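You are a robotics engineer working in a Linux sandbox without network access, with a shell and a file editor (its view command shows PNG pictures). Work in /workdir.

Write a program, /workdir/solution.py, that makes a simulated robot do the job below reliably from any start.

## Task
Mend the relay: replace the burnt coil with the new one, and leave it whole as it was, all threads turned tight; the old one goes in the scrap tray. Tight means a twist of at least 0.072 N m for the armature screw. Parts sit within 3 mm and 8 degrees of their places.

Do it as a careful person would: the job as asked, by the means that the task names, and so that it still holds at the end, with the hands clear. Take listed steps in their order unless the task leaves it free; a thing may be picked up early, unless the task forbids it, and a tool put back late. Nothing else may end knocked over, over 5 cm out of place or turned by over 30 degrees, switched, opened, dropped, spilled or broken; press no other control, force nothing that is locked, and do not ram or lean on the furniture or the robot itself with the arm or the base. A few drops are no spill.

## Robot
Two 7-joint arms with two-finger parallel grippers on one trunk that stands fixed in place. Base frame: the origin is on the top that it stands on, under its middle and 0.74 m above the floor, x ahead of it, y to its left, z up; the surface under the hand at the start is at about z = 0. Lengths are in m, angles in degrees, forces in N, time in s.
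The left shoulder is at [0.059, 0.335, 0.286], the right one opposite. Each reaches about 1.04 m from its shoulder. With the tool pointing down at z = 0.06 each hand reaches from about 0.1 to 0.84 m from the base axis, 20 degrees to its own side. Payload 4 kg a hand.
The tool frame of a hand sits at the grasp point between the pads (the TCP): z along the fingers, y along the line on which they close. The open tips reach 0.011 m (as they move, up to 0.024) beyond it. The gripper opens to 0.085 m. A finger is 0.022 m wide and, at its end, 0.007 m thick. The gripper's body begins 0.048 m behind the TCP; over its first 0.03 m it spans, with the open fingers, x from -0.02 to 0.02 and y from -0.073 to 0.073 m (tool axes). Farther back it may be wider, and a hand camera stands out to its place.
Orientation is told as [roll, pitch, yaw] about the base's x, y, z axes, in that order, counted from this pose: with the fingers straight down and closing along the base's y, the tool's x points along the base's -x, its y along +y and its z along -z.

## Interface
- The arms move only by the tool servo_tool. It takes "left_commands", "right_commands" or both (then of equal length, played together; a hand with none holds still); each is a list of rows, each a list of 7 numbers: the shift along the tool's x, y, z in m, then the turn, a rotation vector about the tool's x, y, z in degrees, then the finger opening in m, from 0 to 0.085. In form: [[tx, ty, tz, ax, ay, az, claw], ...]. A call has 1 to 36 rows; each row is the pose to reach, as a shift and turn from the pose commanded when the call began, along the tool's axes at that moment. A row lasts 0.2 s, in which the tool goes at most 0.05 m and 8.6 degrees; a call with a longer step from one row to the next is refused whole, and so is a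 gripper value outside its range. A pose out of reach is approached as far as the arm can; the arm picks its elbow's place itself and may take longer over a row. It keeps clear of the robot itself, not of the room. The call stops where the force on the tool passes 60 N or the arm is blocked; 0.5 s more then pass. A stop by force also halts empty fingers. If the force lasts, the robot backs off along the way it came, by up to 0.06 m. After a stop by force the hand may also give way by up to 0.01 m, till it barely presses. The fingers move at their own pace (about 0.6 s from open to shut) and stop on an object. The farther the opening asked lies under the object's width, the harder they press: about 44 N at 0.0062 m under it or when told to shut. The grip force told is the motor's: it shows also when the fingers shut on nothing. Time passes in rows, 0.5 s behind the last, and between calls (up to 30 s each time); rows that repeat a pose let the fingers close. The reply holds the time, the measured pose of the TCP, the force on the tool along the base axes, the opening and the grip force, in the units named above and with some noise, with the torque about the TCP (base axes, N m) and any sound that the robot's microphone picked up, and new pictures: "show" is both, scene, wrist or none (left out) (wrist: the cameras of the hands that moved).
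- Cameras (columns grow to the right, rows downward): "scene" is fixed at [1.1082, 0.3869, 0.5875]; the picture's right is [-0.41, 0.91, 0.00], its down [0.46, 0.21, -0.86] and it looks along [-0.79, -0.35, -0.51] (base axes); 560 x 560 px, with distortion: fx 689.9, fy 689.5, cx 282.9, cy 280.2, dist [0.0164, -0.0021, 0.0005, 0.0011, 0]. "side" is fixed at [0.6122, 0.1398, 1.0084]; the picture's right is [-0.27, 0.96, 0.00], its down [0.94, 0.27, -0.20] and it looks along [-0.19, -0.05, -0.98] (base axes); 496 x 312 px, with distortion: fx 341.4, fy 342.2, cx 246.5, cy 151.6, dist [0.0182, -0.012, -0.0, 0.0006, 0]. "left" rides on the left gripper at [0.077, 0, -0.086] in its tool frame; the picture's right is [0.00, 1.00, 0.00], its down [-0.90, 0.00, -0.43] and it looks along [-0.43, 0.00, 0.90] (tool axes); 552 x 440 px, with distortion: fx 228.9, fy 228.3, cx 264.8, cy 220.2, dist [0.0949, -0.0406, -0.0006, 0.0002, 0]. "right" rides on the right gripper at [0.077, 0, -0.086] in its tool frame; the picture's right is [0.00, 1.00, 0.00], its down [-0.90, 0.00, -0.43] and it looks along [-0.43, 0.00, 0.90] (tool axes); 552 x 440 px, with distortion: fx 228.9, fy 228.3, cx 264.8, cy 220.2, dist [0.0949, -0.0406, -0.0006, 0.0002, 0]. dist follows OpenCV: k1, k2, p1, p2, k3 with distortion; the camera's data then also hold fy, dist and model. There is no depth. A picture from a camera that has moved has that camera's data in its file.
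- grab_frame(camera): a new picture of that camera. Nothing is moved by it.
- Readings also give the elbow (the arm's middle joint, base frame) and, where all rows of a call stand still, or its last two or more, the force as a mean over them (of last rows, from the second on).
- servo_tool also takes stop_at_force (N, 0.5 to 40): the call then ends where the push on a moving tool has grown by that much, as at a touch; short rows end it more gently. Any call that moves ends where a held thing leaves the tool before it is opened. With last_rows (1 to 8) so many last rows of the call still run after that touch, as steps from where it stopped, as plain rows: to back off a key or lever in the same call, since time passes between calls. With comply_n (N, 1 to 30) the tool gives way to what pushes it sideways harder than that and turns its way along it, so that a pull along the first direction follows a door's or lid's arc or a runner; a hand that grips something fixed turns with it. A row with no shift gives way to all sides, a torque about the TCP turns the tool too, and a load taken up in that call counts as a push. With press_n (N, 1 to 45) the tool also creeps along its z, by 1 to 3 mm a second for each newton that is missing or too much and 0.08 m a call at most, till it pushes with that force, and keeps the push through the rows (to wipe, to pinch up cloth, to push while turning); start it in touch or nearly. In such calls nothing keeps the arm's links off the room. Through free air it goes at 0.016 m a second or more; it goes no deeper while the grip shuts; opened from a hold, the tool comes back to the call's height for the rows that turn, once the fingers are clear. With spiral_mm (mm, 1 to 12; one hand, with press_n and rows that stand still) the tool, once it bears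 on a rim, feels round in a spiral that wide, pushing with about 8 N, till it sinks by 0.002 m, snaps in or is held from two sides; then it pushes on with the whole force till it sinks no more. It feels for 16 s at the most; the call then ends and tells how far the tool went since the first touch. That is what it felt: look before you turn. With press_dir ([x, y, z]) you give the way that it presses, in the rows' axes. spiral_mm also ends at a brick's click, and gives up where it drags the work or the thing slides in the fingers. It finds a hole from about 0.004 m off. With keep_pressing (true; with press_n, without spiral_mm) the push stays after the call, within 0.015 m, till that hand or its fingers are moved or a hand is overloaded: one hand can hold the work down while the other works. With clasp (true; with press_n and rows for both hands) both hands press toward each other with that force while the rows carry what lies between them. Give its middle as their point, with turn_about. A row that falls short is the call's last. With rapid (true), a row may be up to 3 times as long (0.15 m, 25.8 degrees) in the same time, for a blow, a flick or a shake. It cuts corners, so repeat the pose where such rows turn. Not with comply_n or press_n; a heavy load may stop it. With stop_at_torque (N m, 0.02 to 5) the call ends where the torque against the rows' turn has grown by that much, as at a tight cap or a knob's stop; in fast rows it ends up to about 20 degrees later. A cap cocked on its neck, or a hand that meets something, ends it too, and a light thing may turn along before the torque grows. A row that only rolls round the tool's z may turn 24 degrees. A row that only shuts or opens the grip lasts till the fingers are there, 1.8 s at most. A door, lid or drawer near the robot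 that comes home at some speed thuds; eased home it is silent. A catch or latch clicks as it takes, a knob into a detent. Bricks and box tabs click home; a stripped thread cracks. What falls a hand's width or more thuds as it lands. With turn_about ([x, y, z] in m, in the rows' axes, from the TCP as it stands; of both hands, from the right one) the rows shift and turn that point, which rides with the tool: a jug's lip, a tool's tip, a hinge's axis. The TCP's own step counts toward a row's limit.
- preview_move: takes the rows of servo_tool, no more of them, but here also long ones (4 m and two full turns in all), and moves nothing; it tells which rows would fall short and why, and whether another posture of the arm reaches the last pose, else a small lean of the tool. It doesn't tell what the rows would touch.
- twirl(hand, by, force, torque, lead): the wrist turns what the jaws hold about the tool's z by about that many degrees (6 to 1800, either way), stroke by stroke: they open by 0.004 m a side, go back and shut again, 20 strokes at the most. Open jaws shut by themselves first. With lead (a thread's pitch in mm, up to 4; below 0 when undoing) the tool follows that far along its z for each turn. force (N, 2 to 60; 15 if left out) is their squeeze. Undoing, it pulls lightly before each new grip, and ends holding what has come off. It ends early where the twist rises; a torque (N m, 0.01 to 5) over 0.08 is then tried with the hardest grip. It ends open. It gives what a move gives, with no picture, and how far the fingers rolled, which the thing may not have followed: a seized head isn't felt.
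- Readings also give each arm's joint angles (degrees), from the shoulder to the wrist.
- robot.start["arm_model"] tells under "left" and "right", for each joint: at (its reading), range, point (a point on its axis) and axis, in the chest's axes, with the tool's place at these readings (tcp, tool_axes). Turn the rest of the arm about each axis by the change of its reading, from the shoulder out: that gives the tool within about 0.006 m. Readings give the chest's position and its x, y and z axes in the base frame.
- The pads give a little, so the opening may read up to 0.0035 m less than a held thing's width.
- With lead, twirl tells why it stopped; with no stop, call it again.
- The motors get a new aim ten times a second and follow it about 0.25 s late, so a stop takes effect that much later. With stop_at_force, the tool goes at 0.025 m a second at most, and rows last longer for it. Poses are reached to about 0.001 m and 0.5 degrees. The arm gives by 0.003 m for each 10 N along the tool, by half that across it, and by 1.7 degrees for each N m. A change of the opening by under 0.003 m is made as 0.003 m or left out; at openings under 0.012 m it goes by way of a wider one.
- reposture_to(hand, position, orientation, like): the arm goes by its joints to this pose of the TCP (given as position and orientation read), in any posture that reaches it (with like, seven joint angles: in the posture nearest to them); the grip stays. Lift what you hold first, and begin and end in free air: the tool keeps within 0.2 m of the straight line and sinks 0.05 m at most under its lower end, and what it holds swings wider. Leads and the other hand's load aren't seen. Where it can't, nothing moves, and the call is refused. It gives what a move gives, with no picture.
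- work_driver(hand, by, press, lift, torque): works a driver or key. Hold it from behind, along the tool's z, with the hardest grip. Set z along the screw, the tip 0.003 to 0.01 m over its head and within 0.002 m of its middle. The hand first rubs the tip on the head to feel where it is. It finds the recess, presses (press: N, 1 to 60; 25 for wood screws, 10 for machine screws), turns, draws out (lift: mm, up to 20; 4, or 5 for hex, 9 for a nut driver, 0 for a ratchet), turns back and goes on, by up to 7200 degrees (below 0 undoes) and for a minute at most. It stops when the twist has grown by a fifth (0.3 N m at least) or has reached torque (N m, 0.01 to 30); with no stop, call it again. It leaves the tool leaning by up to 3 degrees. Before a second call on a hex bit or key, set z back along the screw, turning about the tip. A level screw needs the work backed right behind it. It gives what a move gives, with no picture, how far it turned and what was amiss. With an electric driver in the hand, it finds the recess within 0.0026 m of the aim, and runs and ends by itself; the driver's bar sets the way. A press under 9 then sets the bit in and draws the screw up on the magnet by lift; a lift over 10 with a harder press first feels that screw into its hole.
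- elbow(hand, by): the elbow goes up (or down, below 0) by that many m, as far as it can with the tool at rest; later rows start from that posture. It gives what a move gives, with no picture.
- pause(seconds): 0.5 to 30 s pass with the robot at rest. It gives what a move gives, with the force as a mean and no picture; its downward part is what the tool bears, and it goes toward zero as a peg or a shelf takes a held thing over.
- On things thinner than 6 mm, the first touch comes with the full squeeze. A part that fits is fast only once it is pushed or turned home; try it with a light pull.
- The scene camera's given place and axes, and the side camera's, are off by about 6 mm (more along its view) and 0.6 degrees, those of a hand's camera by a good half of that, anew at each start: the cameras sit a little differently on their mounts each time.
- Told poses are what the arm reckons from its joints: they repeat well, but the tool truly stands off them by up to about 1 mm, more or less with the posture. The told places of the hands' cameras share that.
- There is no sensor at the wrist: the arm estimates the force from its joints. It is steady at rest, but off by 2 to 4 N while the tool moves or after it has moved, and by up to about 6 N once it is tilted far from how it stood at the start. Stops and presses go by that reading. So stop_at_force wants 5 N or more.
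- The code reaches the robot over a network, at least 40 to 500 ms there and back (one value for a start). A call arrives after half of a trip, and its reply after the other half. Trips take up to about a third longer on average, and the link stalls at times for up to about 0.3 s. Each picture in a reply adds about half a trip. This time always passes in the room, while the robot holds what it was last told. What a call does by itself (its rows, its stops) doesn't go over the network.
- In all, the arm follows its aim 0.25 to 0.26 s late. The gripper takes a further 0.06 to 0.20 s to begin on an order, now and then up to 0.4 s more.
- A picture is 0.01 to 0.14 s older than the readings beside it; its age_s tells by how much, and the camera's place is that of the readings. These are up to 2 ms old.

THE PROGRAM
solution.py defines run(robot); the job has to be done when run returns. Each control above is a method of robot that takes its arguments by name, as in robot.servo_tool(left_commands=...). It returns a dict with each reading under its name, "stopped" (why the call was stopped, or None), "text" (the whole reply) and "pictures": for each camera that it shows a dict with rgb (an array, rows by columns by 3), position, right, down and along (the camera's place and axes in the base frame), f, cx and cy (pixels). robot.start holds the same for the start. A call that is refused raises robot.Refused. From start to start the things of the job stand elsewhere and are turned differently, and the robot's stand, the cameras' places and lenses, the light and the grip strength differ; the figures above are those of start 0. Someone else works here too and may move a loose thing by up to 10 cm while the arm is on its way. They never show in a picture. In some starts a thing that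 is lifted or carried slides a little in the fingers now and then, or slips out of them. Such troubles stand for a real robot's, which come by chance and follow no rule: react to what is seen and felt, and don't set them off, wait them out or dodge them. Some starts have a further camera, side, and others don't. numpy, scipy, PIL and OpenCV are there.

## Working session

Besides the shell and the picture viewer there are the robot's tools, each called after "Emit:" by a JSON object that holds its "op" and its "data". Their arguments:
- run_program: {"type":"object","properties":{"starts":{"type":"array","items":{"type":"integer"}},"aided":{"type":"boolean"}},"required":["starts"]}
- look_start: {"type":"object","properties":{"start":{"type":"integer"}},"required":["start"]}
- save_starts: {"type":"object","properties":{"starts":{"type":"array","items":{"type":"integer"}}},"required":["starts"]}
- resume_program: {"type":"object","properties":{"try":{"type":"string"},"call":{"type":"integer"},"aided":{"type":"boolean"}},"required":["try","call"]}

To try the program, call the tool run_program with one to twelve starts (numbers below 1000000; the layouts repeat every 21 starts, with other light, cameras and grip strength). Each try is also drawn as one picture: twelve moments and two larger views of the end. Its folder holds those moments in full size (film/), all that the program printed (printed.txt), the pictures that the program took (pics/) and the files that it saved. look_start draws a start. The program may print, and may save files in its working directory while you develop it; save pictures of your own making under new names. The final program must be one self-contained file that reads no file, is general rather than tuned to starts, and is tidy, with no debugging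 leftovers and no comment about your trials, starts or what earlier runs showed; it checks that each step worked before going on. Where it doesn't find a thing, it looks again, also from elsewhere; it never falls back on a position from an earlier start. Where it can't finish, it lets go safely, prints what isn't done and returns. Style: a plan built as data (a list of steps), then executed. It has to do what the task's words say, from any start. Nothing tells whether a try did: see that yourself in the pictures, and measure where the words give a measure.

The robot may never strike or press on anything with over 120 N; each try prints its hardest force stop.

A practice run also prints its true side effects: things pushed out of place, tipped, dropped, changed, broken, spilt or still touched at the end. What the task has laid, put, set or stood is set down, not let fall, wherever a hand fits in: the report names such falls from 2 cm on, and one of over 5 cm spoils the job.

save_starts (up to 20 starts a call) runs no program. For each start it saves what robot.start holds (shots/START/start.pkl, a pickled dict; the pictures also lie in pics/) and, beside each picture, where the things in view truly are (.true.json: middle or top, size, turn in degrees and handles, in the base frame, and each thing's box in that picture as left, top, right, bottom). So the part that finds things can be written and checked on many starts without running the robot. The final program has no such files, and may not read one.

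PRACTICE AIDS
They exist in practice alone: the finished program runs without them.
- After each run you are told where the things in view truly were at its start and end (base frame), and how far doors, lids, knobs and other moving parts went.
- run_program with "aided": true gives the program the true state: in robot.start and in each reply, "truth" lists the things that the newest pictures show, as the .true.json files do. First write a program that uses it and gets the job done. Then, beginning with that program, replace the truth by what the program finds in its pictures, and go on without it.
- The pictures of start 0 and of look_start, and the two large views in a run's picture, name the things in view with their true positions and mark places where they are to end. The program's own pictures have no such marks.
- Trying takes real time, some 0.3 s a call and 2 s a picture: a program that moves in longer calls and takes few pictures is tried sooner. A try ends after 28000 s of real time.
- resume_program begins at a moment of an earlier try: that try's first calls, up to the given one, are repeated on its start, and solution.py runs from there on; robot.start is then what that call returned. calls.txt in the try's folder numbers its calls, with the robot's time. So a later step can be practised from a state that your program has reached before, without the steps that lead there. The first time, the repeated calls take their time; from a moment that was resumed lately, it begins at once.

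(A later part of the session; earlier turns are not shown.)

Emit:
{"op": "run_program", "data": {"starts": [4,8,127,128,129,131,132,133,135,137,139,140], "aided": true}}

```text
start 4: the program ran to its end; ended at 797 s after 247 calls; force stops 0; side effects: none; picture: runs/080_start4/film.png
truly, at the start (base frame, m): coil middle [0.864, 0.262, 0.024], turned 140.0 degrees; relay armature middle [0.552, 0.12, 0.084], turned 180.0 degrees; relay cover middle [0.55, 0.12, 0.06], turned 180.0 degrees; burnt coil middle [0.556, 0.12, 0.053], turned 180.0 degrees; scrap tray top [0.31, -0.008, 0.004], turned -167.0 degrees; cross screwdriver middle [0.332, 0.174, 0.015], turned -36.0 degrees; scrap tray middle [0.31, -0.008, 0.015], turned -167.0 degrees; leaflet middle [0.669, -0.081, 0.133], turned 176.0 degrees
truly, at the end (base frame, m): coil middle [0.864, 0.262, 0.024], turned 140.0 degrees; relay armature middle [0.552, 0.12, 0.084], turned 180.0 degrees; armature screw middle [0.525, 0.12, 0.077], turned 180.0 degrees; relay cover middle [0.62, 0.321, 0.036], turned 90.0 degrees; burnt coil middle [0.556, 0.12, 0.053], turned 180.0 degrees; scrap tray top [0.31, -0.008, 0.004], turned -167.0 degrees; kitting board middle [0.78, 0.163, 0.008], turned -166.0 degrees
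Not done: snap the cover on; take the hands clear
calls 247 time 797.1

start 8: the program ran to its end; ended at 488 s after 186 calls; force stops 0; side effects: none; picture: runs/080_start8/film.png
truly, at the start (base frame, m): coil middle [0.764, 0.204, 0.024], turned 30.0 degrees; relay armature middle [0.502, 0.07, 0.084], turned 180.0 degrees; armature screw middle [0.475, 0.07, 0.077], turned 180.0 degrees; relay cover middle [0.5, 0.07, 0.06], turned 180.0 degrees; burnt coil middle [0.506, 0.07, 0.053], turned 180.0 degrees; scrap tray top [0.238, -0.035, 0.004], turned 150.0 degrees; leaflet middle [0.572, -0.239, 0.133], turned -166.0 degrees; cross screwdriver middle [0.31, 0.224, 0.015], turned -34.0 degrees; scrap tray middle [0.238, -0.035, 0.015], turned 150.0 degrees
truly, at the end (base frame, m): coil middle [0.764, 0.204, 0.024], turned 30.0 degrees; relay armature middle [0.502, 0.07, 0.084], turned 180.0 degrees; armature screw middle [0.475, 0.07, 0.077], turned 180.0 degrees; relay cover middle [0.5, 0.07, 0.06], turned 0.0 degrees; burnt coil middle [0.506, 0.07, 0.053], turned -180.0 degrees; scrap tray top [0.238, -0.035, 0.004], turned 150.0 degrees; leaflet middle [0.572, -0.239, 0.133], turned -166.0 degrees; cross screwdriver middle [0.31, 0.224, 0.015], turned -34.0 degrees
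The relay is mended.
calls 186 time 487.7

start 127: the program ran to its end; ended at 1720 s after 737 calls; force stops 0; side effects: relay screw on the floor; picture: runs/080_start127/film.png
truly, at the start (base frame, m): coil middle [0.71, 0.095, 0.029], turned 120.0 degrees; relay armature middle [0.502, 0.07, 0.084], turned 180.0 degrees; armature screw middle [0.475, 0.07, 0.077], turned 180.0 degrees; relay cover middle [0.5, 0.07, 0.06], turned 180.0 degrees; burnt coil middle [0.506, 0.07, 0.053], turned 180.0 degrees; scrap tray top [0.178, 0.007, 0.004], turned 171.0 degrees; leaflet middle [0.401, -0.2, 0.133], turned 170.0 degrees; scrap tray middle [0.178, 0.007, 0.015], turned 171.0 degrees
truly, at the end (base frame, m): coil middle [0.506, 0.069, 0.053], turned -180.0 degrees; relay armature middle [0.512, 0.07, 0.084], turned -180.0 degrees; relay cover middle [0.621, 0.269, 0.036], turned -180.0 degrees; burnt coil middle [0.192, 0.006, 0.025], turned 171.0 degrees; scrap tray top [0.178, 0.007, 0.004], turned 171.0 degrees; leaflet middle [0.401, -0.2, 0.133], turned 170.0 degrees; kitting board middle [0.816, 0.044, 0.008], turned -155.0 degrees
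Not done: put the armature on; tighten the armature screw; put the screwdriver back again; snap the cover on; take the hands clear
calls 737 time 1720.3

start 128: the program ran to its end; ended at 1845 s after 749 calls; force stops 0; side effects: none; picture: runs/080_start128/film.png
truly, at the start (base frame, m): coil middle [0.681, 0.166, 0.021], turned 48.0 degrees; relay armature middle [0.502, 0.07, 0.084], turned 180.0 degrees; armature screw middle [0.475, 0.07, 0.077], turned 180.0 degrees; relay cover middle [0.5, 0.07, 0.06], turned 180.0 degrees; burnt coil middle [0.506, 0.07, 0.053], turned 180.0 degrees; scrap tray top [0.242, -0.063, 0.004], turned -178.0 degrees; leaflet middle [0.59, -0.188, 0.133], turned -177.0 degrees; scrap tray middle [0.242, -0.063, 0.015], turned -178.0 degrees; cross screwdriver middle [0.23, 0.053, 0.015], turned -6.0 degrees; kitting board middle [0.78, 0.03, 0.008], turned 180.0 degrees
truly, at the end (base frame, m): coil middle [0.507, 0.07, 0.053], turned 0.0 degrees; relay armature middle [0.499, 0.141, 0.01], turned 171.0 degrees; armature screw middle [0.406, 0.242, 0.004], turned 56.0 degrees; relay cover middle [0.62, 0.27, 0.036], turned 180.0 degrees; burnt coil middle [0.256, -0.063, 0.025], turned -178.0 degrees; scrap tray top [0.242, -0.063, 0.004], turned -178.0 degrees; leaflet middle [0.59, -0.188, 0.133], turned -177.0 degrees; kitting board middle [0.78, 0.03, 0.008], turned 180.0 degrees; cross screwdriver middle [0.23, 0.054, 0.015], turned -7.0 degrees; scrap tray middle [0.242, -0.063, 0.015], turned -178.0 degrees
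Not done: put the armature on; tighten the armature screw; put the screwdriver back again; snap the cover on; take the hands clear
calls 749 time 1844.4

start 129: the program ran to its end; ended at 1904 s after 690 calls; force stops 0; side effects: none; picture: runs/080_start129/film.png
truly, at the start (base frame, m): coil middle [0.825, 0.22, 0.029], turned -122.0 degrees; relay armature middle [0.552, 0.07, 0.084], turned 180.0 degrees; armature screw middle [0.525, 0.07, 0.077], turned 180.0 degrees; relay cover middle [0.55, 0.07, 0.06], turned 180.0 degrees; burnt coil middle [0.556, 0.07, 0.053], turned 180.0 degrees; scrap tray top [0.28, -0.044, 0.004], turned 174.0 degrees; scrap tray middle [0.28, -0.044, 0.015], turned 174.0 degrees; leaflet middle [0.654, -0.182, 0.133], turned -161.0 degrees; cross screwdriver middle [0.243, 0.083, 0.015], turned -11.0 degrees
truly, at the end (base frame, m): coil middle [0.556, 0.07, 0.053], turned 180.0 degrees; relay armature middle [0.562, 0.07, 0.084], turned 180.0 degrees; armature screw middle [0.448, 0.162, 0.004], turned 121.0 degrees; relay cover middle [0.621, 0.27, 0.036], turned 180.0 degrees; burnt coil middle [0.295, -0.045, 0.025], turned 174.0 degrees; scrap tray top [0.28, -0.044, 0.004], turned 174.0 degrees; leaflet middle [0.654, -0.182, 0.133], turned -161.0 degrees; kitting board middle [0.789, 0.126, 0.008], turned -156.0 degrees; scrap tray middle [0.28, -0.044, 0.015], turned 174.0 degrees
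Not done: put the armature on; tighten the armature screw; put the screwdriver back again; snap the cover on; take the hands clear
calls 690 time 1903.9

start 131: the program ran to its end; ended at 1672 s after 709 calls; force stops 0; side effects: none; picture: runs/080_start131/film.png
truly, at the start (base frame, m): coil middle [0.692, 0.153, 0.029], turned 61.0 degrees; relay armature middle [0.502, 0.12, 0.084], turned -180.0 degrees; armature screw middle [0.475, 0.12, 0.077], turned -180.0 degrees; relay cover middle [0.5, 0.12, 0.06], turned -180.0 degrees; burnt coil middle [0.506, 0.12, 0.053], turned -180.0 degrees; scrap tray top [0.229, -0.014, 0.004], turned -163.0 degrees; scrap tray middle [0.229, -0.014, 0.015], turned -163.0 degrees; leaflet middle [0.63, -0.154, 0.133], turned 163.0 degrees; cross screwdriver middle [0.186, 0.122, 0.015], turned -6.0 degrees
truly, at the end (base frame, m): coil middle [0.506, 0.12, 0.053], turned 1.0 degrees; relay armature middle [0.503, 0.12, 0.084], turned 180.0 degrees; armature screw middle [0.475, 0.12, 0.078], turned -28.0 degrees; relay cover middle [0.5, 0.12, 0.06], turned 180.0 degrees; burnt coil middle [0.243, -0.009, 0.025], turned -163.0 degrees; scrap tray top [0.229, -0.014, 0.004], turned -163.0 degrees; leaflet middle [0.63, -0.154, 0.133], turned 163.0 degrees
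The relay is mended.
calls 709 time 1671.6

start 132: the program ran to its end; ended at 1733 s after 645 calls; force stops 0; side effects: none; picture: runs/080_start132/film.png
truly, at the start (base frame, m): coil middle [0.691, 0.05, 0.021], turned -112.0 degrees; relay armature middle [0.552, 0.07, 0.084], turned 180.0 degrees; armature screw middle [0.525, 0.07, 0.077], turned 180.0 degrees; relay cover middle [0.55, 0.07, 0.06], turned 180.0 degrees; burnt coil middle [0.556, 0.07, 0.053], turned 180.0 degrees; scrap tray top [0.232, 0.01, 0.004], turned -170.0 degrees; leaflet middle [0.436, -0.235, 0.133], turned -168.0 degrees; cross screwdriver middle [0.314, 0.207, 0.015], turned 15.0 degrees; scrap tray middle [0.232, 0.01, 0.015], turned -170.0 degrees
truly, at the end (base frame, m): coil middle [0.557, 0.07, 0.053], turned -180.0 degrees; relay armature middle [0.563, 0.07, 0.084], turned -180.0 degrees; armature screw middle [0.735, -0.178, 0.004], turned 105.0 degrees; relay cover middle [0.62, 0.27, 0.036], turned 180.0 degrees; burnt coil middle [0.247, 0.012, 0.025], turned -170.0 degrees; scrap tray top [0.232, 0.01, 0.004], turned -170.0 degrees; leaflet middle [0.436, -0.235, 0.133], turned -168.0 degrees; kitting board middle [0.83, 0.03, 0.008], turned 180.0 degrees; cross screwdriver middle [0.313, 0.207, 0.015], turned 16.0 degrees
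Not done: put the armature on; tighten the armature screw; put the screwdriver back again; snap the cover on; take the hands clear
calls 645 time 1733.3

start 133: the program ran to its end; ended at 2095 s after 903 calls; force stops 0; side effects: none; picture: runs/080_start133/film.png
truly, at the start (base frame, m): coil middle [0.843, 0.182, 0.021], turned -175.0 degrees; relay armature middle [0.502, 0.07, 0.084], turned 180.0 degrees; armature screw middle [0.475, 0.07, 0.077], turned 180.0 degrees; relay cover middle [0.5, 0.07, 0.06], turned 180.0 degrees; burnt coil middle [0.506, 0.07, 0.053], turned 180.0 degrees; scrap tray top [0.329, -0.003, 0.004], turned 169.0 degrees; leaflet middle [0.46, -0.241, 0.133], turned -166.0 degrees; scrap tray middle [0.329, -0.003, 0.015], turned 169.0 degrees; cross screwdriver middle [0.228, 0.203, 0.015], turned -25.0 degrees
truly, at the end (base frame, m): coil middle [0.506, 0.07, 0.053], turned 179.0 degrees; relay armature middle [0.511, 0.07, 0.084], turned -180.0 degrees; armature screw middle [0.422, 0.208, 0.004], turned 95.0 degrees; relay cover middle [0.621, 0.27, 0.036], turned -180.0 degrees; burnt coil middle [0.345, -0.006, 0.025], turned 169.0 degrees; scrap tray top [0.329, -0.003, 0.004], turned 169.0 degrees; leaflet middle [0.46, -0.241, 0.133], turned -166.0 degrees; scrap tray middle [0.329, -0.003, 0.015], turned 169.0 degrees; kitting board middle [0.78, 0.03, 0.008], turned 180.0 degrees; cross screwdriver middle [0.229, 0.203, 0.015], turned -25.0 degrees
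Not done: put the armature on; tighten the armature screw; put the screwdriver back again; snap the cover on; take the hands clear
calls 903 time 2094.8

start 135: the program ran to its end; ended at 996 s after 403 calls; force stops 0; side effects: none; picture: runs/080_start135/film.png
truly, at the start (base frame, m): coil middle [0.79, 0.258, 0.021], turned -97.0 degrees; relay armature middle [0.402, 0.07, 0.084], turned 180.0 degrees; armature screw middle [0.375, 0.07, 0.077], turned 180.0 degrees; relay cover middle [0.4, 0.07, 0.06], turned 180.0 degrees; burnt coil middle [0.406, 0.07, 0.053], turned 180.0 degrees; scrap tray top [0.14, 0.002, 0.004], turned 166.0 degrees; leaflet middle [0.406, -0.237, 0.133], turned -165.0 degrees; scrap tray middle [0.14, 0.002, 0.015], turned 166.0 degrees; cross screwdriver middle [0.167, 0.129, 0.015], turned -12.0 degrees
truly, at the end (base frame, m): coil middle [0.79, 0.258, 0.021], turned -97.0 degrees; relay armature middle [0.402, 0.07, 0.084], turned 180.0 degrees; armature screw middle [0.375, 0.07, 0.082], turned -131.0 degrees; relay cover middle [0.62, 0.27, 0.036], turned 180.0 degrees; burnt coil middle [0.406, 0.07, 0.053], turned 180.0 degrees; scrap tray top [0.142, -0.004, 0.004], turned 168.0 degrees; cross screwdriver middle [0.163, 0.082, 0.008], turned -2.0 degrees; scrap tray middle [0.142, -0.004, 0.015], turned 168.0 degrees; leaflet middle [0.406, -0.237, 0.133], turned -165.0 degrees
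Not done: put the screwdriver back; stand the new coil ready; take the armature off; put the burnt coil in the scrap tray; fit the new coil; put the armature on; tighten the armature screw; put the screwdriver back again; snap the cover on; take the hands clear
calls 402 time 996.1

start 137: the program ran to its end; ended at 1557 s after 516 calls; force stops 0; side effects: none; picture: runs/080_start137/film.png
truly, at the start (base frame, m): coil middle [0.875, 0.126, 0.029], turned -85.0 degrees; relay armature middle [0.552, 0.12, 0.084], turned 180.0 degrees; armature screw middle [0.525, 0.12, 0.077], turned 180.0 degrees; relay cover middle [0.55, 0.12, 0.06], turned 180.0 degrees; burnt coil middle [0.556, 0.12, 0.053], turned 180.0 degrees; scrap tray top [0.369, 0.051, 0.004], turned 170.0 degrees; leaflet middle [0.475, -0.143, 0.133], turned -178.0 degrees; scrap tray middle [0.369, 0.051, 0.015], turned 170.0 degrees; cross screwdriver middle [0.217, 0.202, 0.015], turned -14.0 degrees
truly, at the end (base frame, m): coil middle [0.556, 0.12, 0.053], turned -180.0 degrees; relay armature middle [0.657, 0.241, 0.007], turned 61.0 degrees; armature screw middle [0.573, 0.183, 0.007], turned 15.0 degrees; relay cover middle [0.575, 0.281, 0.036], turned -180.0 degrees; burnt coil middle [0.384, 0.049, 0.025], turned 170.0 degrees; scrap tray top [0.369, 0.051, 0.004], turned 170.0 degrees; kitting board middle [0.842, 0.13, 0.008], turned -145.0 degrees; leaflet middle [0.475, -0.143, 0.133], turned -178.0 degrees; scrap tray middle [0.369, 0.051, 0.015], turned 170.0 degrees
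Not done: put the armature on; tighten the armature screw; put the screwdriver back again; snap the cover on; take the hands clear
calls 516 time 1557.0

start 139: the program ran to its end; ended at 2510 s after 997 calls; force stops 0; side effects: none; picture: runs/080_start139/film.png
truly, at the start (base frame, m): coil middle [0.593, 0.077, 0.024], turned -111.0 degrees; relay armature middle [0.502, 0.07, 0.084], turned 180.0 degrees; armature screw middle [0.475, 0.07, 0.077], turned 180.0 degrees; relay cover middle [0.5, 0.07, 0.06], turned 180.0 degrees; burnt coil middle [0.506, 0.07, 0.053], turned 180.0 degrees; scrap tray top [0.187, -0.031, 0.004], turned -167.0 degrees; leaflet middle [0.481, -0.242, 0.133], turned 170.0 degrees; cross screwdriver middle [0.314, 0.136, 0.015], turned 29.0 degrees; scrap tray middle [0.187, -0.031, 0.015], turned -167.0 degrees
truly, at the end (base frame, m): coil middle [0.506, 0.07, 0.053], turned 180.0 degrees; relay armature middle [0.503, 0.07, 0.084], turned 179.0 degrees; armature screw middle [0.475, 0.07, 0.077], turned -156.0 degrees; relay cover middle [0.5, 0.07, 0.06], turned 180.0 degrees; burnt coil middle [0.2, -0.028, 0.025], turned -167.0 degrees; scrap tray top [0.187, -0.031, 0.004], turned -167.0 degrees; leaflet middle [0.481, -0.242, 0.133], turned 170.0 degrees; cross screwdriver middle [0.319, 0.138, 0.015], turned 28.0 degrees
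The relay is mended.
calls 997 time 2509.4

start 140: the program ran to its end; ended at 1158 s after 349 calls; force stops 0; side effects: none; picture: runs/080_start140/film.png
truly, at the start (base frame, m): coil middle [0.624, 0.076, 0.021], turned 51.0 degrees; relay armature middle [0.502, 0.07, 0.084], turned 180.0 degrees; armature screw middle [0.475, 0.07, 0.077], turned 180.0 degrees; relay cover middle [0.5, 0.07, 0.06], turned 180.0 degrees; burnt coil middle [0.506, 0.07, 0.053], turned 180.0 degrees; scrap tray top [0.288, -0.022, 0.004], turned -164.0 degrees; leaflet middle [0.458, -0.235, 0.133], turned -175.0 degrees; scrap tray middle [0.288, -0.022, 0.015], turned -164.0 degrees; cross screwdriver middle [0.155, 0.167, 0.015], turned 24.0 degrees
truly, at the end (base frame, m): coil middle [0.461, 0.26, 0.021], turned 45.0 degrees; relay armature middle [0.51, 0.14, 0.011], turned 176.0 degrees; armature screw middle [0.483, 0.171, 0.004], turned -98.0 degrees; relay cover middle [0.621, 0.27, 0.036], turned 180.0 degrees; burnt coil middle [0.506, 0.069, 0.053], turned 180.0 degrees; scrap tray top [0.288, -0.022, 0.004], turned -164.0 degrees; scrap tray middle [0.288, -0.022, 0.015], turned -164.0 degrees; kitting board middle [0.78, 0.03, 0.008], turned 180.0 degrees; leaflet middle [0.458, -0.235, 0.133], turned -175.0 degrees; cross screwdriver middle [0.153, 0.167, 0.015], turned 23.0 degrees
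Not done: take the armature off; put the burnt coil in the scrap tray; fit the new coil; put the armature on; tighten the armature screw; put the screwdriver back again; snap the cover on; take the hands clear
calls 349 time 1157.8
```

```bash
cd /workdir; for s in 4 127 128 129 131 132 133 135 137 139 140; do echo "--- $s"; grep -E "TROUBLE|DROP" runs/080_start$s/log.txt | cut -c1-170; done
```

```text
--- 4
[21 t99] DROP cover 18 24 roll 42 [ 54.12 155.94  77.27]
[23 t108] TROUBLE Slipped the cover was dropped ['set_aside:1654', 'set_down:1574', 'bring:1507', 'hover:1498', 'carry:1494', 'move:260']
[34 t135] TROUBLE Retry the cover is not where it was ['set_aside:1653', 'lift:1633', 'pick:1449', 'look:1441', 'follow:1298']
[69 t292] TROUBLE Retry the cover has to be stood up first ['fit_cover:1909']
[89 t359] TROUBLE Retry the cover has to be stood up first ['fit_cover:1909']
[108 t415] TROUBLE Retry the cover stands the other way up ['fit_cover:1907', 'lift:1633', 'pick:1455']
[126 t455] TROUBLE Retry the cover has to be stood up first ['fit_cover:1909']
[144 t497] TROUBLE Retry the cover has to be stood up first ['fit_cover:1909']
[168 t558] DROP cover 19 25 roll 0 [ 12.73  37.9  156.86]
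[170 t564] TROUBLE Slipped the cover was dropped ['fit_cover:1911', 'bring:1507', 'hover:1498', 'carry:1494', 'move:260']
[210 t689] TROUBLE Retry the cover has to be stood up first ['fit_cover:1909']
[229 t743] TROUBLE Retry the cover has to be stood up first ['fit_cover:1909']
[246 t794] TROUBLE Retry the cover stands the other way up ['fit_cover:1907', 'lift:1633', 'pick:1455']
--- 127
[302 t751] DROP armature 7 17 roll 40 [-44.15  59.94 107.18]
[304 t757] TROUBLE Slipped the armature was dropped ['set_aside:1654', 'set_down:1574', 'bring:1507', 'hover:1498', 'carry:1494', 'move:260']
[391 t965] DROP armature 20 26 roll 0 [-12.33  23.6  131.47]
[393 t972] TROUBLE Slipped the armature was dropped ['fit_armature:1870', 'lay_armature_on:1888', 'hover:1498', 'carry:1494', 'move:260']
[430 t1086] TROUBLE Retry the armature has been moved ['fit_armature:1870', 'lay_armature_on:1882', 'pick:1458', 'look:1443']
[481 t1201] TROUBLE Retry the armature does not sit in its place ['fit_armature:1870', 'lay_armature_on:1897', 'confirm_seated:1731']
[529 t1294] TROUBLE Retry the armature does not sit in its place ['fit_armature:1870', 'lay_armature_on:1897', 'confirm_seated:1731']
[575 t1381] TROUBLE Retry the armature does not sit in its place ['fit_armature:1870', 'lay_armature_on:1897', 'confirm_seated:1731']
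[620 t1469] TROUBLE Retry the armature does not sit in its place ['fit_armature:1870', 'lay_armature_on:1897', 'confirm_seated:1731']
[665 t1556] TROUBLE Retry the armature does not sit in its place ['fit_armature:1870', 'lay_armature_on:1897', 'confirm_seated:1731']
[683 t1595] TROUBLE Slipped the armature slipped from the left hand ['fit_armature:1870', 'lay_armature_on:1881', 'set_aside:1654', 'set_down:1574', 'bring:1507', 'hover:
[736 t1718] TROUBLE Retry the armature does not sit in its place ['fit_armature:1870', 'lay_armature_on:1897', 'confirm_seated:1731']
--- 128
[278 t740] DROP armature 11 17 roll 37 [-73.1   95.72  81.06]
[280 t747] TROUBLE Slipped the armature was dropped ['set_aside:1654', 'set_down:1574', 'bring:1507', 'hover:1498', 'carry:1494', 'move:260']
[302 t822] TROUBLE Slipped the armature slipped from the left hand ['set_aside:1654', 'set_down:1574', 'bring:1507', 'hover:1498', 'carry:1494', 'move:260', 'play:252', '
[321 t890] TROUBLE Retry the armature has shifted ['set_aside:1653', 'lift:1633', 'pick:1468']
[402 t1086] DROP armature 7 18 roll 0 [-65.23  74.61  83.76]
[404 t1090] TROUBLE Slipped the armature was dropped ['fit_armature:1870', 'lay_armature_on:1888', 'hover:1498', 'carry:1494', 'move:260']
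[456 t1224] TROUBLE Retry the armature does not sit in its place ['fit_armature:1870', 'lay_armature_on:1897', 'confirm_seated:1731']
[497 t1312] TROUBLE Retry the armature does not sit in its place ['fit_armature:1870', 'lay_armature_on:1897', 'confirm_seated:1731']
[540 t1404] TROUBLE Retry the armature does not sit in its place ['fit_armature:1870', 'lay_armature_on:1897', 'confirm_seated:1731']
[582 t1498] TROUBLE Retry the armature does not lie on its posts with the screw standing in its hole ['fit_armature:1870', 'lay_armature_on:1896']
[617 t1568] TROUBLE Retry the armature does not sit in its place ['fit_armature:1870', 'lay_armature_on:1897', 'confirm_seated:1731']
[660 t1660] TROUBLE Retry the armature does not sit in its place ['fit_armature:1870', 'lay_armature_on:1897', 'confirm_seated:1731']
[707 t1759] TROUBLE Retry the armature does not sit in its place ['fit_armature:1870', 'lay_armature_on:1897', 'confirm_seated:1731']
[747 t1840] TROUBLE Slipped the armature slipped from the left hand ['fit_armature:1870', 'lay_armature_on:1888', 'hover:1498', 'carry:1494', 'move:260', 'play:252', 'sen
--- 129
[337 t968] DROP armature 10 18 roll 49 [-45.95  53.99 116.3 ]
[339 t975] TROUBLE Slipped the armature was dropped ['fit_armature:1870', 'lay_armature_on:1888', 'hover:1498', 'carry:1494', 'move:260']
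[392 t1135] TROUBLE Retry the armature does not sit in its place ['fit_armature:1870', 'lay_armature_on:1897', 'confirm_seated:1731']
[432 t1252] TROUBLE Retry the armature does not sit in its place ['fit_armature:1870', 'lay_armature_on:1897', 'confirm_seated:1731']
[478 t1363] TROUBLE Retry the armature does not sit in its place ['fit_armature:1870', 'lay_armature_on:1897', 'confirm_seated:1731']
[525 t1480] TROUBLE Retry the armature does not sit in its place ['fit_armature:1870', 'lay_armature_on:1897', 'confirm_seated:1731']
[569 t1589] TROUBLE Retry the armature does not sit in its place ['fit_armature:1870', 'lay_armature_on:1897', 'confirm_seated:1731']
[602 t1668] TROUBLE Retry the armature has been moved ['fit_armature:1870', 'lay_armature_on:1882', 'pick:1466', 'look:1443']
[647 t1796] TROUBLE Retry the armature does not sit in its place ['fit_armature:1870', 'lay_armature_on:1897', 'confirm_seated:1731']
[689 t1901] TROUBLE Retry the armature does not sit in its place ['fit_armature:1870', 'lay_armature_on:1897', 'confirm_seated:1731']
--- 131
[335 t811] DROP armature 7 17 roll 0 [-48.5   66.34  95.69]
[337 t815] TROUBLE Slipped the armature was dropped ['fit_armature:1870', 'lay_armature_on:1888', 'hover:1498', 'carry:1494', 'move:260']
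--- 132
[384 t1029] DROP armature 9 18 roll 46 [ 77.06  49.96 108.96]
[386 t1035] TROUBLE Slipped the armature was dropped ['fit_armature:1870', 'lay_armature_on:1888', 'hover:1498', 'carry:1494', 'move:260']
[404 t1104] TROUBLE Retry the armature has been moved ['fit_armature:1870', 'lay_armature_on:1881', 'set_aside:1653', 'lift:1633', 'pick:1466', 'look:1443']
[409 t1140] TROUBLE Retry the armature has been moved ['fit_armature:1870', 'lay_armature_on:1881', 'set_aside:1653', 'lift:1633', 'pick:1449', 'look:1443']
[417 t1174] TROUBLE Retry the fingers met something on their way to the armature ['fit_armature:1870', 'lay_armature_on:1881', 'set_aside:1653', 'lift:1633', 'pick:1463']
[435 t1242] TROUBLE Retry the armature has shifted ['fit_armature:1870', 'lay_armature_on:1881', 'set_aside:1653', 'lift:1633', 'pick:1468']
[506 t1425] TROUBLE Retry the armature does not sit in its place ['fit_armature:1870', 'lay_armature_on:1897', 'confirm_seated:1731']
[552 t1526] TROUBLE Retry the armature does not sit in its place ['fit_armature:1870', 'lay_armature_on:1897', 'confirm_seated:1731']
[601 t1635] TROUBLE Retry the armature does not sit in its place ['fit_armature:1870', 'lay_armature_on:1897', 'confirm_seated:1731']
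[644 t1730] TROUBLE Retry the armature does not sit in its place ['fit_armature:1870', 'lay_armature_on:1897', 'confirm_seated:1731']
--- 133
[355 t888] TROUBLE Retry the new coil does not go into its socket ['fit_coil:1748']
[369 t921] TROUBLE Retry the new coil has been moved ['fit_coil:1739', 'lift:1633', 'pick:1458', 'look:1443']
[416 t1050] TROUBLE Retry the new coil does not go into its socket ['fit_coil:1748']
[449 t1120] TROUBLE Retry the new coil does not sit in its place ['fit_coil:1749', 'confirm_seated:1731']
[517 t1285] DROP armature 4 17 roll 42 [-72.98  95.51  81.23]
[519 t1290] TROUBLE Slipped the armature was dropped ['fit_armature:1870', 'lay_armature_on:1888', 'hover:1498', 'carry:1494', 'move:260']
[575 t1423] TROUBLE Retry the armature does not sit in its place ['fit_armature:1870', 'lay_armature_on:1897', 'confirm_seated:1731']
[623 t1518] TROUBLE Retry the armature does not sit in its place ['fit_armature:1870', 'lay_armature_on:1897', 'confirm_seated:1731']
[670 t1612] TROUBLE Retry the armature does not sit in its place ['fit_armature:1870', 'lay_armature_on:1897', 'confirm_seated:1731']
[716 t1702] TROUBLE Retry the armature does not sit in its place ['fit_armature:1870', 'lay_armature_on:1897', 'confirm_seated:1731']
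[757 t1785] TROUBLE Slipped the armature slipped from the left hand ['fit_armature:1870', 'lay_armature_on:1888', 'hover:1498', 'carry:1494', 'move:260', 'play:252', 'sen
[810 t1908] TROUBLE Retry the armature does not sit in its place ['fit_armature:1870', 'lay_armature_on:1897', 'confirm_seated:1731']
[855 t1997] TROUBLE Retry the armature does not sit in its place ['fit_armature:1870', 'lay_armature_on:1897', 'confirm_seated:1731']
[902 t2092] TROUBLE Retry the armature does not sit in its place ['fit_armature:1870', 'lay_armature_on:1897', 'confirm_seated:1731']
--- 135
[72 t224] TROUBLE Slipped the driver slipped from the left hand ['undo_screw:2140', 'strokes:2108', 'gauge_tip:2034', 'move:260', 'play:252', 'send:221', 'check_hold:216'
[247 t622] TROUBLE Slipped the driver slipped from the right hand ['return_driver:2077', 'bring:1507', 'hover:1498', 'carry:1494', 'move:260', 'play:252', 'send:221', 'ch
[265 t662] TROUBLE Retry the fingers met something on their way to the driver ['return_driver:2073', 'pick:1463']
[282 t702] TROUBLE Retry the fingers met something on their way to the driver ['return_driver:2073', 'pick:1463']
[299 t744] TROUBLE Retry the fingers met something on their way to the driver ['return_driver:2073', 'pick:1463']
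[316 t783] TROUBLE Retry the fingers met something on their way to the driver ['return_driver:2073', 'pick:1463']
[333 t825] TROUBLE Retry the fingers met something on their way to the driver ['return_driver:2073', 'pick:1463']
[350 t864] TROUBLE Retry the fingers met something on their way to the driver ['return_driver:2073', 'pick:1463']
[367 t908] TROUBLE Retry the fingers met something on their way to the driver ['return_driver:2073', 'pick:1463']
[384 t952] TROUBLE Retry the fingers met something on their way to the driver ['return_driver:2073', 'pick:1463']
--- 137
[310 t818] DROP armature 6 19 roll -35 [ 64.59  40.26 122.01]
[312 t825] TROUBLE Slipped the armature was dropped ['set_aside:1654', 'set_down:1574', 'bring:1507', 'hover:1498', 'carry:1494', 'move:260']
[400 t1072] DROP armature 9 17 roll 44 [ 69.49  44.64 122.25]
[402 t1078] TROUBLE Slipped the armature was dropped ['fit_armature:1870', 'lay_armature_on:1888', 'hover:1498', 'carry:1494', 'move:260']
[416 t1146] TROUBLE Retry the fingers met something on their way to the armature ['fit_armature:1870', 'lay_armature_on:1881', 'set_aside:1653', 'lift:1633', 'pick:1463']
[430 t1202] TROUBLE Retry the fingers met something on their way to the armature ['fit_armature:1870', 'lay_armature_on:1881', 'set_aside:1653', 'lift:1633', 'pick:1463']
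[444 t1263] TROUBLE Retry the fingers met something on their way to the armature ['fit_armature:1870', 'lay_armature_on:1881', 'set_aside:1653', 'lift:1633', 'pick:1463']
[458 t1320] TROUBLE Retry the fingers met something on their way to the armature ['fit_armature:1870', 'lay_armature_on:1881', 'set_aside:1653', 'lift:1633', 'pick:1463']
[472 t1380] TROUBLE Retry the fingers met something on their way to the armature ['fit_armature:1870', 'lay_armature_on:1881', 'set_aside:1653', 'lift:1633', 'pick:1463']
[486 t1437] TROUBLE Retry the fingers met something on their way to the armature ['fit_armature:1870', 'lay_armature_on:1881', 'set_aside:1653', 'lift:1633', 'pick:1463']
[500 t1497] TROUBLE Retry the fingers met something on their way to the armature ['fit_armature:1870', 'lay_armature_on:1881', 'set_aside:1653', 'lift:1633', 'pick:1463']
[514 t1554] TROUBLE Retry the fingers met something on their way to the armature ['fit_armature:1870', 'lay_armature_on:1881', 'set_aside:1653', 'lift:1633', 'pick:1463']
--- 139
[211 t591] TROUBLE Slipped the driver slipped from the left hand ['return_driver:2058', 'travel:274', 'take_posture:291', 'check_hold:216']
[235 t654] TROUBLE Slipped the driver slipped from the right hand ['return_driver:2077', 'bring:1507', 'hover:1498', 'carry:1494', 'move:260', 'play:252', 'send:221', 'ch
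[373 t986] TROUBLE Retry the new coil does not sit in its place ['fit_coil:1749', 'confirm_seated:1731']
[442 t1156] DROP armature 4 23 roll 0 [-89.68 160.63  51.66]
[443 t1158] TROUBLE Slipped the armature was dropped ['fit_armature:1870', 'lay_armature_on:1888', 'hover:1498', 'carry:1494', 'move:260']
[627 t1600] TROUBLE Retry the screw does not stand in its hole ['tighten_screw:2161']
[674 t1714] TROUBLE Slipped the screw slipped from the left hand ['tighten_screw:2150', 'fit_armature:1872', 'replace_screw:1783', 'go:304', 'rise:297', 'play:252', 'send
[700 t1775] TROUBLE Slipped the screw slipped from the left hand ['tighten_screw:2150', 'fit_armature:1872', 'replace_screw:1783', 'go:304', 'rise:297', 'play:252', 'send
[727 t1840] TROUBLE Retry the screw has to be taken by its head ['tighten_screw:2150', 'fit_armature:1872', 'replace_screw:1779']
--- 140
[251 t679] DROP armature 8 15 roll 0 [21.96 89.41 94.24]
[253 t684] TROUBLE Slipped the armature was dropped ['set_aside:1654', 'set_down:1574', 'bring:1507', 'hover:1498', 'carry:1494', 'move:260']
[265 t733] TROUBLE Retry the armature is not where it was ['set_aside:1653', 'lift:1633', 'pick:1458', 'look:1441', 'follow:1298']
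[276 t803] TROUBLE Retry the armature is not where it was ['set_aside:1653', 'lift:1633', 'pick:1449', 'look:1441', 'follow:1298']
[286 t860] TROUBLE Retry the armature is not where it was ['set_aside:1653', 'lift:1633', 'pick:1449', 'look:1441', 'follow:1298']
[296 t917] TROUBLE Retry the armature is not where it was ['set_aside:1653', 'lift:1633', 'pick:1449', 'look:1441', 'follow:1298']
[309 t990] TROUBLE Retry the fingers met something on their way to the armature ['set_aside:1653', 'lift:1633', 'pick:1463']
[320 t1033] TROUBLE Retry the armature is not where it was ['set_aside:1653', 'lift:1633', 'pick:1449', 'look:1441', 'follow:1298']
[333 t1101] TROUBLE Retry the fingers met something on their way to the armature ['set_aside:1653', 'lift:1633', 'pick:1463']
[347 t1154] TROUBLE Retry the fingers met something on their way to the armature ['set_aside:1653', 'lift:1633', 'pick:1463']
```

```bash
cd /workdir; awk -F'[[ ]' '$2>=205 && $2<=300' runs/080_start135/log.txt | cut -c1-210 | head -70
```

```text
[209 t532]  off 046 [0.7 0. ] true -1.8
[209 t532]  side 046_peek 0.92 h 88.9 u 0.2 true 0.088 0
[212 t543]  stroke -1 6 head 88.9 False d 184.0 top 0.089
[216 t548]  off 047 [1. 0.] true -2.2
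[216 t548]  side 047_peek 0.91 h 89.1 u -0.1 true 0.089 0
[219 t559]  stroke -1 6 head 89.1 False d 180.0 top 0.089
[224 t565]  off 048 [ 0.7 -0.2] true -1.9
[224 t565]  side 048_peek 0.92 h 89.1 u 0.0 true 0.089 0
[227 t576]  stroke -1 6 head 89.1 False d 180.0 top 0.089
[231 t582]  off 049 [ 0.8 -0.2] true -2.5
[231 t582]  side 049_peek 0.90 h 89.2 u -0.3 true 0.089 0
[231 t582] == return_driver
[242 t610]  close right True 0.0279 [-0.7, 1.6, -0.4] [-0.2, -45.1, 98.0] q [ 41.  39.  -7. 102. -77.  31. -61.]
[247 t622] SLIDE cross screwdriver right [26.84 48.05 46.4 ] belief [20.   -0.   14.56] yaw -2.0 tilt 157 z 0.008
[247 t622] MOVED scrap tray [0.142, -0.004, 0.015] yaw 168.0 tilt 0
[247 t622] STOPPED stopped in row 8 (right hand): the held thing left the tool; the commanded pose is now the measured one
[247 t622] TROUBLE Slipped the driver slipped from the right hand ['return_driver:2077', 'bring:1507', 'hover:1498', 'carry:1494', 'move:260', 'play:252', 'send:221', 'check_hold:216']
[247 t622] == recover
[248 t624] AT cross screwdriver [0.163, 0.082, 0.008] yaw -2.0 tilt 157
[249 t626] == return_driver
[254 t637]  match driver lost 050_find 0.44 d [-1.42  0.17  0.  ] err [-0.02 -1.33  4.52] yaw -1.4 tilt 0/157
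[254 t637]  search driver 050_find 0.44 [162.98  80.67  12.52] err [-0.02 -1.33  4.52] yaw -1.4 tilt 0/157
[257 t642]  match driver lost 051_find 0.64 d [0.46 0.35 0.  ] err [ 0.44 -0.99  4.52] yaw -1.0 tilt 0/157
[262 t653]  match driver loose 052_pick 0.70 d [0.73 0.26 0.  ] err [ 1.18 -0.73  4.52] yaw -1.1 tilt 0/157
[263 t658]  match driver loose 053_pick 0.69 d [-0.33 -0.19  0.  ] err [ 0.85 -0.92  4.52] yaw -1.4 tilt 0/157
[265 t662] TROUBLE Retry the fingers met something on their way to the driver ['return_driver:2073', 'pick:1463']
[265 t662] == recover
[266 t664] == return_driver
[271 t674]  match driver lost 054_find 0.48 d [-0.29  0.03  0.  ] err [ 0.63 -1.59  4.52] yaw -1.5 tilt 0/157
[271 t674]  search driver 054_find 0.48 [163.63  80.41  12.52] err [ 0.63 -1.59  4.52] yaw -1.5 tilt 0/157
[274 t680]  match driver lost 055_find 0.65 d [-0.19  0.45  0.  ] err [ 0.45 -1.14  4.52] yaw -1.0 tilt 0/157
[279 t693]  match driver loose 056_pick 0.60 d [ 0.35 -0.18  0.  ] err [ 0.79 -1.32  4.52] yaw -1.6 tilt 0/157
[280 t698]  match driver loose 057_pick 0.58 d [-0.01 -0.09  0.  ] err [ 0.79 -1.4   4.52] yaw -1.4 tilt 0/157
[282 t702] TROUBLE Retry the fingers met something on their way to the driver ['return_driver:2073', 'pick:1463']
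[282 t702] == recover
[283 t704] == return_driver
[288 t718]  match driver lost 058_find 0.49 d [ 0.07 -0.01  0.  ] err [ 0.21 -1.73  4.66] yaw -1.2 tilt 0/157
[288 t718]  search driver 058_find 0.49 [163.21  80.27  12.66] err [ 0.21 -1.73  4.66] yaw -1.2 tilt 0/157
[291 t724]  match driver lost 059_find 0.63 d [0.66 0.58 0.  ] err [ 0.87 -1.15  4.66] yaw -0.9 tilt 0/157
[296 t735]  match driver loose 060_pick 0.67 d [0.59 0.43 0.  ] err [ 1.46 -0.72  4.66] yaw -1.4 tilt 0/157
[297 t740]  match driver loose 061_pick 0.75 d [-0.44 -0.59  0.  ] err [ 1.03 -1.31  4.66] yaw -1.5 tilt 0/157
[299 t744] TROUBLE Retry the fingers met something on their way to the driver ['return_driver:2073', 'pick:1463']
[299 t744] == recover
[300 t746] == return_driver
```

```bash
cd /workdir; awk -F'[[ ]' '$2>=400 && $2<=432' runs/080_start137/log.txt | cut -c1-210 | head -40; echo; awk -F'[[ ]' '$2>=251 && $2<=312' runs/080_start140/log.txt | cut -c1-190 | head -60
```

```text
[400 t1072] INHAND relay armature left [ 7.   -0.17 19.5 ] belief [ 6.12  0.   19.43] yaw 180.0 tilt 0 z 0.019
[400 t1072] DROP armature 9 17 roll 44 [ 69.49  44.64 122.25]
[402 t1078] SLIDE relay armature left [-58.55 166.34  41.71] belief [ 6.12  0.   19.43] yaw 61.0 tilt 0 z 0.007
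[402 t1078] TROUBLE Slipped the armature was dropped ['fit_armature:1870', 'lay_armature_on:1888', 'hover:1498', 'carry:1494', 'move:260']
[402 t1078] == recover
[403 t1079] AT relay armature [0.657, 0.241, 0.007] yaw 61.0 tilt 0
[404 t1081] == fit_armature
[406 t1092]  match armature lost 094_find 0.78 d [ 2.58 -4.77  8.65] err [ 2.55 -4.33  7.98] yaw 0.5 tilt 0/0
[406 t1092]  match armature lost 094_find 0.46 d [2.76 5.88 0.  ] err [ 0.89 -4.89  4.88] yaw 0.5 tilt 90/0
[406 t1092]  match armature lost 094_find 0.51 d [0.16 0.29 0.  ] err [ 2.21 -2.42  4.88] yaw 0.4 tilt 90/0
[406 t1092]  match armature lost 094_find 0.57 d [0.18 0.02 0.  ] err [-145.83 -164.69   -0.02] yaw -61.1 tilt 180/0
[406 t1092]  search armature 094_find 0.78 [659.55 236.67  14.98] err [ 2.55 -4.33  7.98] yaw 0.5 tilt 0/0
[409 t1123]  match armature lost 095_find 0.80 d [-1.97  4.56 -8.  ] err [ 0.58  0.23 -0.02] yaw 0.0 tilt 0/0
[413 t1134]  match armature loose 096_pick 0.81 d [0.03 0.39 0.  ] err [ 0.61  0.62 -0.02] yaw 0.2 tilt 0/0
[414 t1140]  match armature loose 097_pick 0.85 d [-0.28 -1.04  0.  ] err [ 0.32 -0.41 -0.02] yaw -0.0 tilt 0/0
[416 t1146] TROUBLE Retry the fingers met something on their way to the armature ['fit_armature:1870', 'lay_armature_on:1881', 'set_aside:1653', 'lift:1633', 'pick:1463']
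[416 t1146] == recover
[417 t1148] == fit_armature
[420 t1155]  match armature lost 098_find 0.73 d [ 3.79 -0.68  8.  ] err [ 4.34 -0.47  7.98] yaw -0.0 tilt 0/0
[420 t1155]  match armature lost 098_find 0.52 d [8.39 9.98 0.  ] err [ 2.28 -0.4   4.88] yaw -0.6 tilt 90/0
[420 t1155]  match armature lost 098_find 0.56 d [ 1.27 -0.16  4.  ] err [ 4.01 -0.63  8.88] yaw 1.4 tilt 83/0
[420 t1155]  match armature lost 098_find 0.50 d [ 0.   -0.04  0.  ] err [ 4.66 -1.4  -0.02] yaw 0.5 tilt 180/0
[420 t1155]  search armature 098_find 0.73 [661.34 240.53  14.98] err [ 4.34 -0.47  7.98] yaw -0.0 tilt 0/0
[423 t1181]  match armature lost 099_find 0.80 d [-0.74 -1.32  0.  ] err [ 3.6  -1.8   7.98] yaw 0.6 tilt 0/0
[427 t1190]  match armature loose 100_pick 0.83 d [-3.46  1.49 -8.  ] err [ 0.15 -0.31 -0.02] yaw 0.3 tilt 0/0
[428 t1197]  match armature loose 101_pick 0.87 d [0.28 0.6  0.  ] err [ 0.42  0.29 -0.02] yaw 0.5 tilt 0/0
[430 t1202] TROUBLE Retry the fingers met something on their way to the armature ['fit_armature:1870', 'lay_armature_on:1881', 'set_aside:1653', 'lift:1633', 'pick:1463']
[430 t1202] == recover
[431 t1205] == fit_armature

[251 t679]  spot armature [525.78 190.07  -0.03] 0
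[251 t679] DROP armature 8 15 roll 0 [21.96 89.41 94.24]
[253 t684] SLIDE relay armature left [ 15.37 -41.36  77.42] belief [ 6.35  0.   18.81] yaw 176.0 tilt 90 z 0.011
[253 t684] SCREW [0.483, 0.171, 0.004] tilt 74
[253 t684] TROUBLE Slipped the armature was dropped ['set_aside:1654', 'set_down:1574', 'bring:1507', 'hover:1498', 'carry:1494', 'move:260']
[253 t684] == recover
[254 t685] AT relay armature [0.51, 0.14, 0.011] yaw 176.0 tilt 90
[255 t688] == set_aside
[257 t699]  match armature lost 058_find 0.47 d [ 0.18 -0.5   0.  ] err [-5.78 -4.14 -4.73] yaw 5.1 tilt 0/90
[257 t699]  match armature lost 058_find 0.56 d [0.03 0.2  0.  ] err [11.31 -4.4   0.17] yaw -6.9 tilt 90/90
[257 t699]  match armature lost 058_find 0.59 d [-7.32  1.07  7.96] err [ 4.57 -0.13  8.21] yaw -0.5 tilt 89/90
[257 t699]  match armature lost 058_find 0.52 d [-2.71  0.41  8.  ] err [204.45 -25.     3.27] yaw 4.0 tilt 180/90
[257 t699]  search armature 058_find 0.50 [514.57 139.87  19.21] err [ 4.57 -0.13  8.21] yaw -0.5 tilt 89/90
[260 t721]  match armature lost 059_find 0.73 d [-2.92  1.46 -4.03] err [1.64 1.33 4.17] yaw 0.7 tilt 104/90
[264 t728]  match armature loose 060_pick 0.63 d [ -4.32 -17.4    4.01] err [ -2.68 -16.08   8.18] yaw -13.6 tilt 90/90
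[265 t733]  match armature loose 061_pick 0.18 d [14.06 -4.69 -0.01] err [ 11.38 -20.77   8.17] yaw -13.5 tilt 90/90
[265 t733]  match armature loose 061_pick 0.43 d [-0.56 -2.33 -0.  ] err [ 26.74 -26.92   0.17] yaw -27.4 tilt 90/90
[265 t733]  match armature loose 061_pick 0.61 d [-9.41 -1.79  4.88] err [  17.87 -116.82    0.16] yaw 1.5 tilt 168/90
[265 t733]  search armature 061_pick 0.52 [527.87  23.18  11.16] err [  17.87 -116.82    0.16] yaw 1.5 tilt 168/90
[265 t733] TROUBLE Retry the armature is not where it was ['set_aside:1653', 'lift:1633', 'pick:1458', 'look:1441', 'follow:1298']
[265 t733] == recover
[266 t766] == set_aside
[269 t772]  match armature lost 062_find 0.45 d [ 6.99 -1.71  8.  ] err [ 1.7  -4.47  3.27] yaw 3.1 tilt 0/90
[269 t772]  match armature lost 062_find 0.66 d [ 1.79 -2.19  8.  ] err [ 3.86 -1.95  8.17] yaw 0.2 tilt 90/90
[269 t772]  match armature lost 062_find 0.65 d [-5.86 -2.03  8.  ] err [ 1.85 -1.15  8.17] yaw 5.9 tilt 90/90
[269 t772]  match armature lost 062_find 0.54 d [8.45 3.94 8.  ] err [-71.41 -51.05   3.27] yaw 82.0 tilt 180/90
[269 t772]  search armature 062_find 0.56 [513.86 138.05  19.17] err [ 3.86 -1.95  8.17] yaw 0.2 tilt 90/90
[272 t796]  match armature lost 063_find 0.66 d [-1.44 -1.53  0.  ] err [ 2.42 -3.48  8.17] yaw 0.5 tilt 90/90
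[276 t803]  match armature loose 064_pick 0.23 d [-6.84 -5.99 -4.  ] err [-4.42 -9.47  4.17] yaw -15.2 tilt 76/90
[276 t803]  match armature loose 064_pick 0.60 d [ 3.6  -2.76  8.  ] err [ -49.12 -119.15    3.27] yaw 4.0 tilt 180/90
[276 t803]  search armature 064_pick 0.51 [460.88  20.85  14.27] err [ -49.12 -119.15    3.27] yaw 4.0 tilt 180/90
[276 t803] TROUBLE Retry the armature is not where it was ['set_aside:1653', 'lift:1633', 'pick:1449', 'look:1441', 'follow:1298']
[276 t803] == recover
[277 t827] == set_aside
[279 t831]  match armature lost 065_find 0.50 d [0.35 2.06 4.  ] err [-1.86 -2.6  -0.73] yaw -0.1 tilt 14/90
[279 t831]  match armature lost 065_find 0.65 d [ 4.14 -1.89  8.  ] err [1.42 0.06 8.17] yaw 3.5 tilt 90/90
[279 t831]  match armature lost 065_find 0.64 d [-5.64 -0.91  8.  ] err [1.27 0.09 8.17] yaw 3.5 tilt 90/90
[279 t831]  match armature lost 065_find 0.55 d [6.01 1.91 8.  ] err [ -44.24 -110.84    3.27] yaw 3.9 tilt 180/90
[279 t831]  search armature 065_find 0.55 [511.42 140.06  19.17] err [1.42 0.06 8.17] yaw 3.5 tilt 90/90
[282 t852]  match armature lost 066_find 0.72 d [-0.6  -1.87  0.  ] err [ 0.81 -1.81  8.17] yaw 4.1 tilt 90/90
[286 t860]  match armature loose 067_pick 0.18 d [ 0.   -0.22  0.  ] err [ 0.82 -2.03  8.17] yaw 5.3 tilt 90/90
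[286 t860]  match armature loose 067_pick 0.60 d [ 3.96 -2.62  8.  ] err [ -48.33 -118.95    3.27] yaw 4.1 tilt 180/90
[286 t860]  search armature 067_pick 0.51 [461.67  21.05  14.27] err [ -48.33 -118.95    3.27] yaw 4.1 tilt 180/90
[286 t860] TROUBLE Retry the armature is not where it was ['set_aside:1653', 'lift:1633', 'pick:1449', 'look:1441', 'follow:1298']
[286 t860] == recover
[287 t883] == set_aside
[289 t887]  match armature lost 068_find 0.52 d [1.55 2.09 4.  ] err [-3.96 -2.22 -0.73] yaw 1.3 tilt 14/90
[289 t887]  match armature lost 068_find 0.65 d [-0.56  0.12  0.  ] err [-2.8   2.21  0.17] yaw 3.6 tilt 90/90
[289 t887]  match armature lost 068_find 0.65 d [-7.51  0.94  0.  ] err [-2.91  2.15  0.17] yaw 3.8 tilt 90/90
[289 t887]  match armature lost 068_find 0.48 d [12.61  1.52  8.  ] err [-68.41 -86.8    3.27] yaw -86.3 tilt 180/90
[289 t887]  search armature 068_find 0.55 [507.09 142.15  11.17] err [-2.91  2.15  0.17] yaw 3.8 tilt 90/90
[292 t910]  match armature lost 069_find 0.72 d [ 3.14 -3.87  8.  ] err [ 0.23 -1.73  8.17] yaw 4.0 tilt 90/90
[296 t917]  match armature loose 070_pick 0.15 d [ 5.98 -6.54 -4.  ] err [ 6.21 -8.27  4.17] yaw 3.2 tilt 100/90
[296 t917]  match armature loose 070_pick 0.60 d [ 3.92 -2.66  8.  ] err [ -48.67 -118.88    3.27] yaw 4.2 tilt 180/90
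[296 t917]  search armature 070_pick 0.51 [461.33  21.12  14.27] err [ -48.67 -118.88    3.27] yaw 4.2 tilt 180/90
[296 t917] TROUBLE Retry the armature is not where it was ['set_aside:1653', 'lift:1633', 'pick:1449', 'look:1441', 'follow:1298']
[296 t917] == recover
[297 t939] == set_aside
[299 t943]  match armature lost 071_find 0.43 d [ 6.35 -1.41  8.  ] err [ 1.28 -5.03  3.27] yaw 2.8 tilt 0/90
[299 t943]  match armature lost 071_find 0.66 d [ 3.23 -0.29  0.  ] err [-0.41  0.12  0.17] yaw 0.1 tilt 90/90
```

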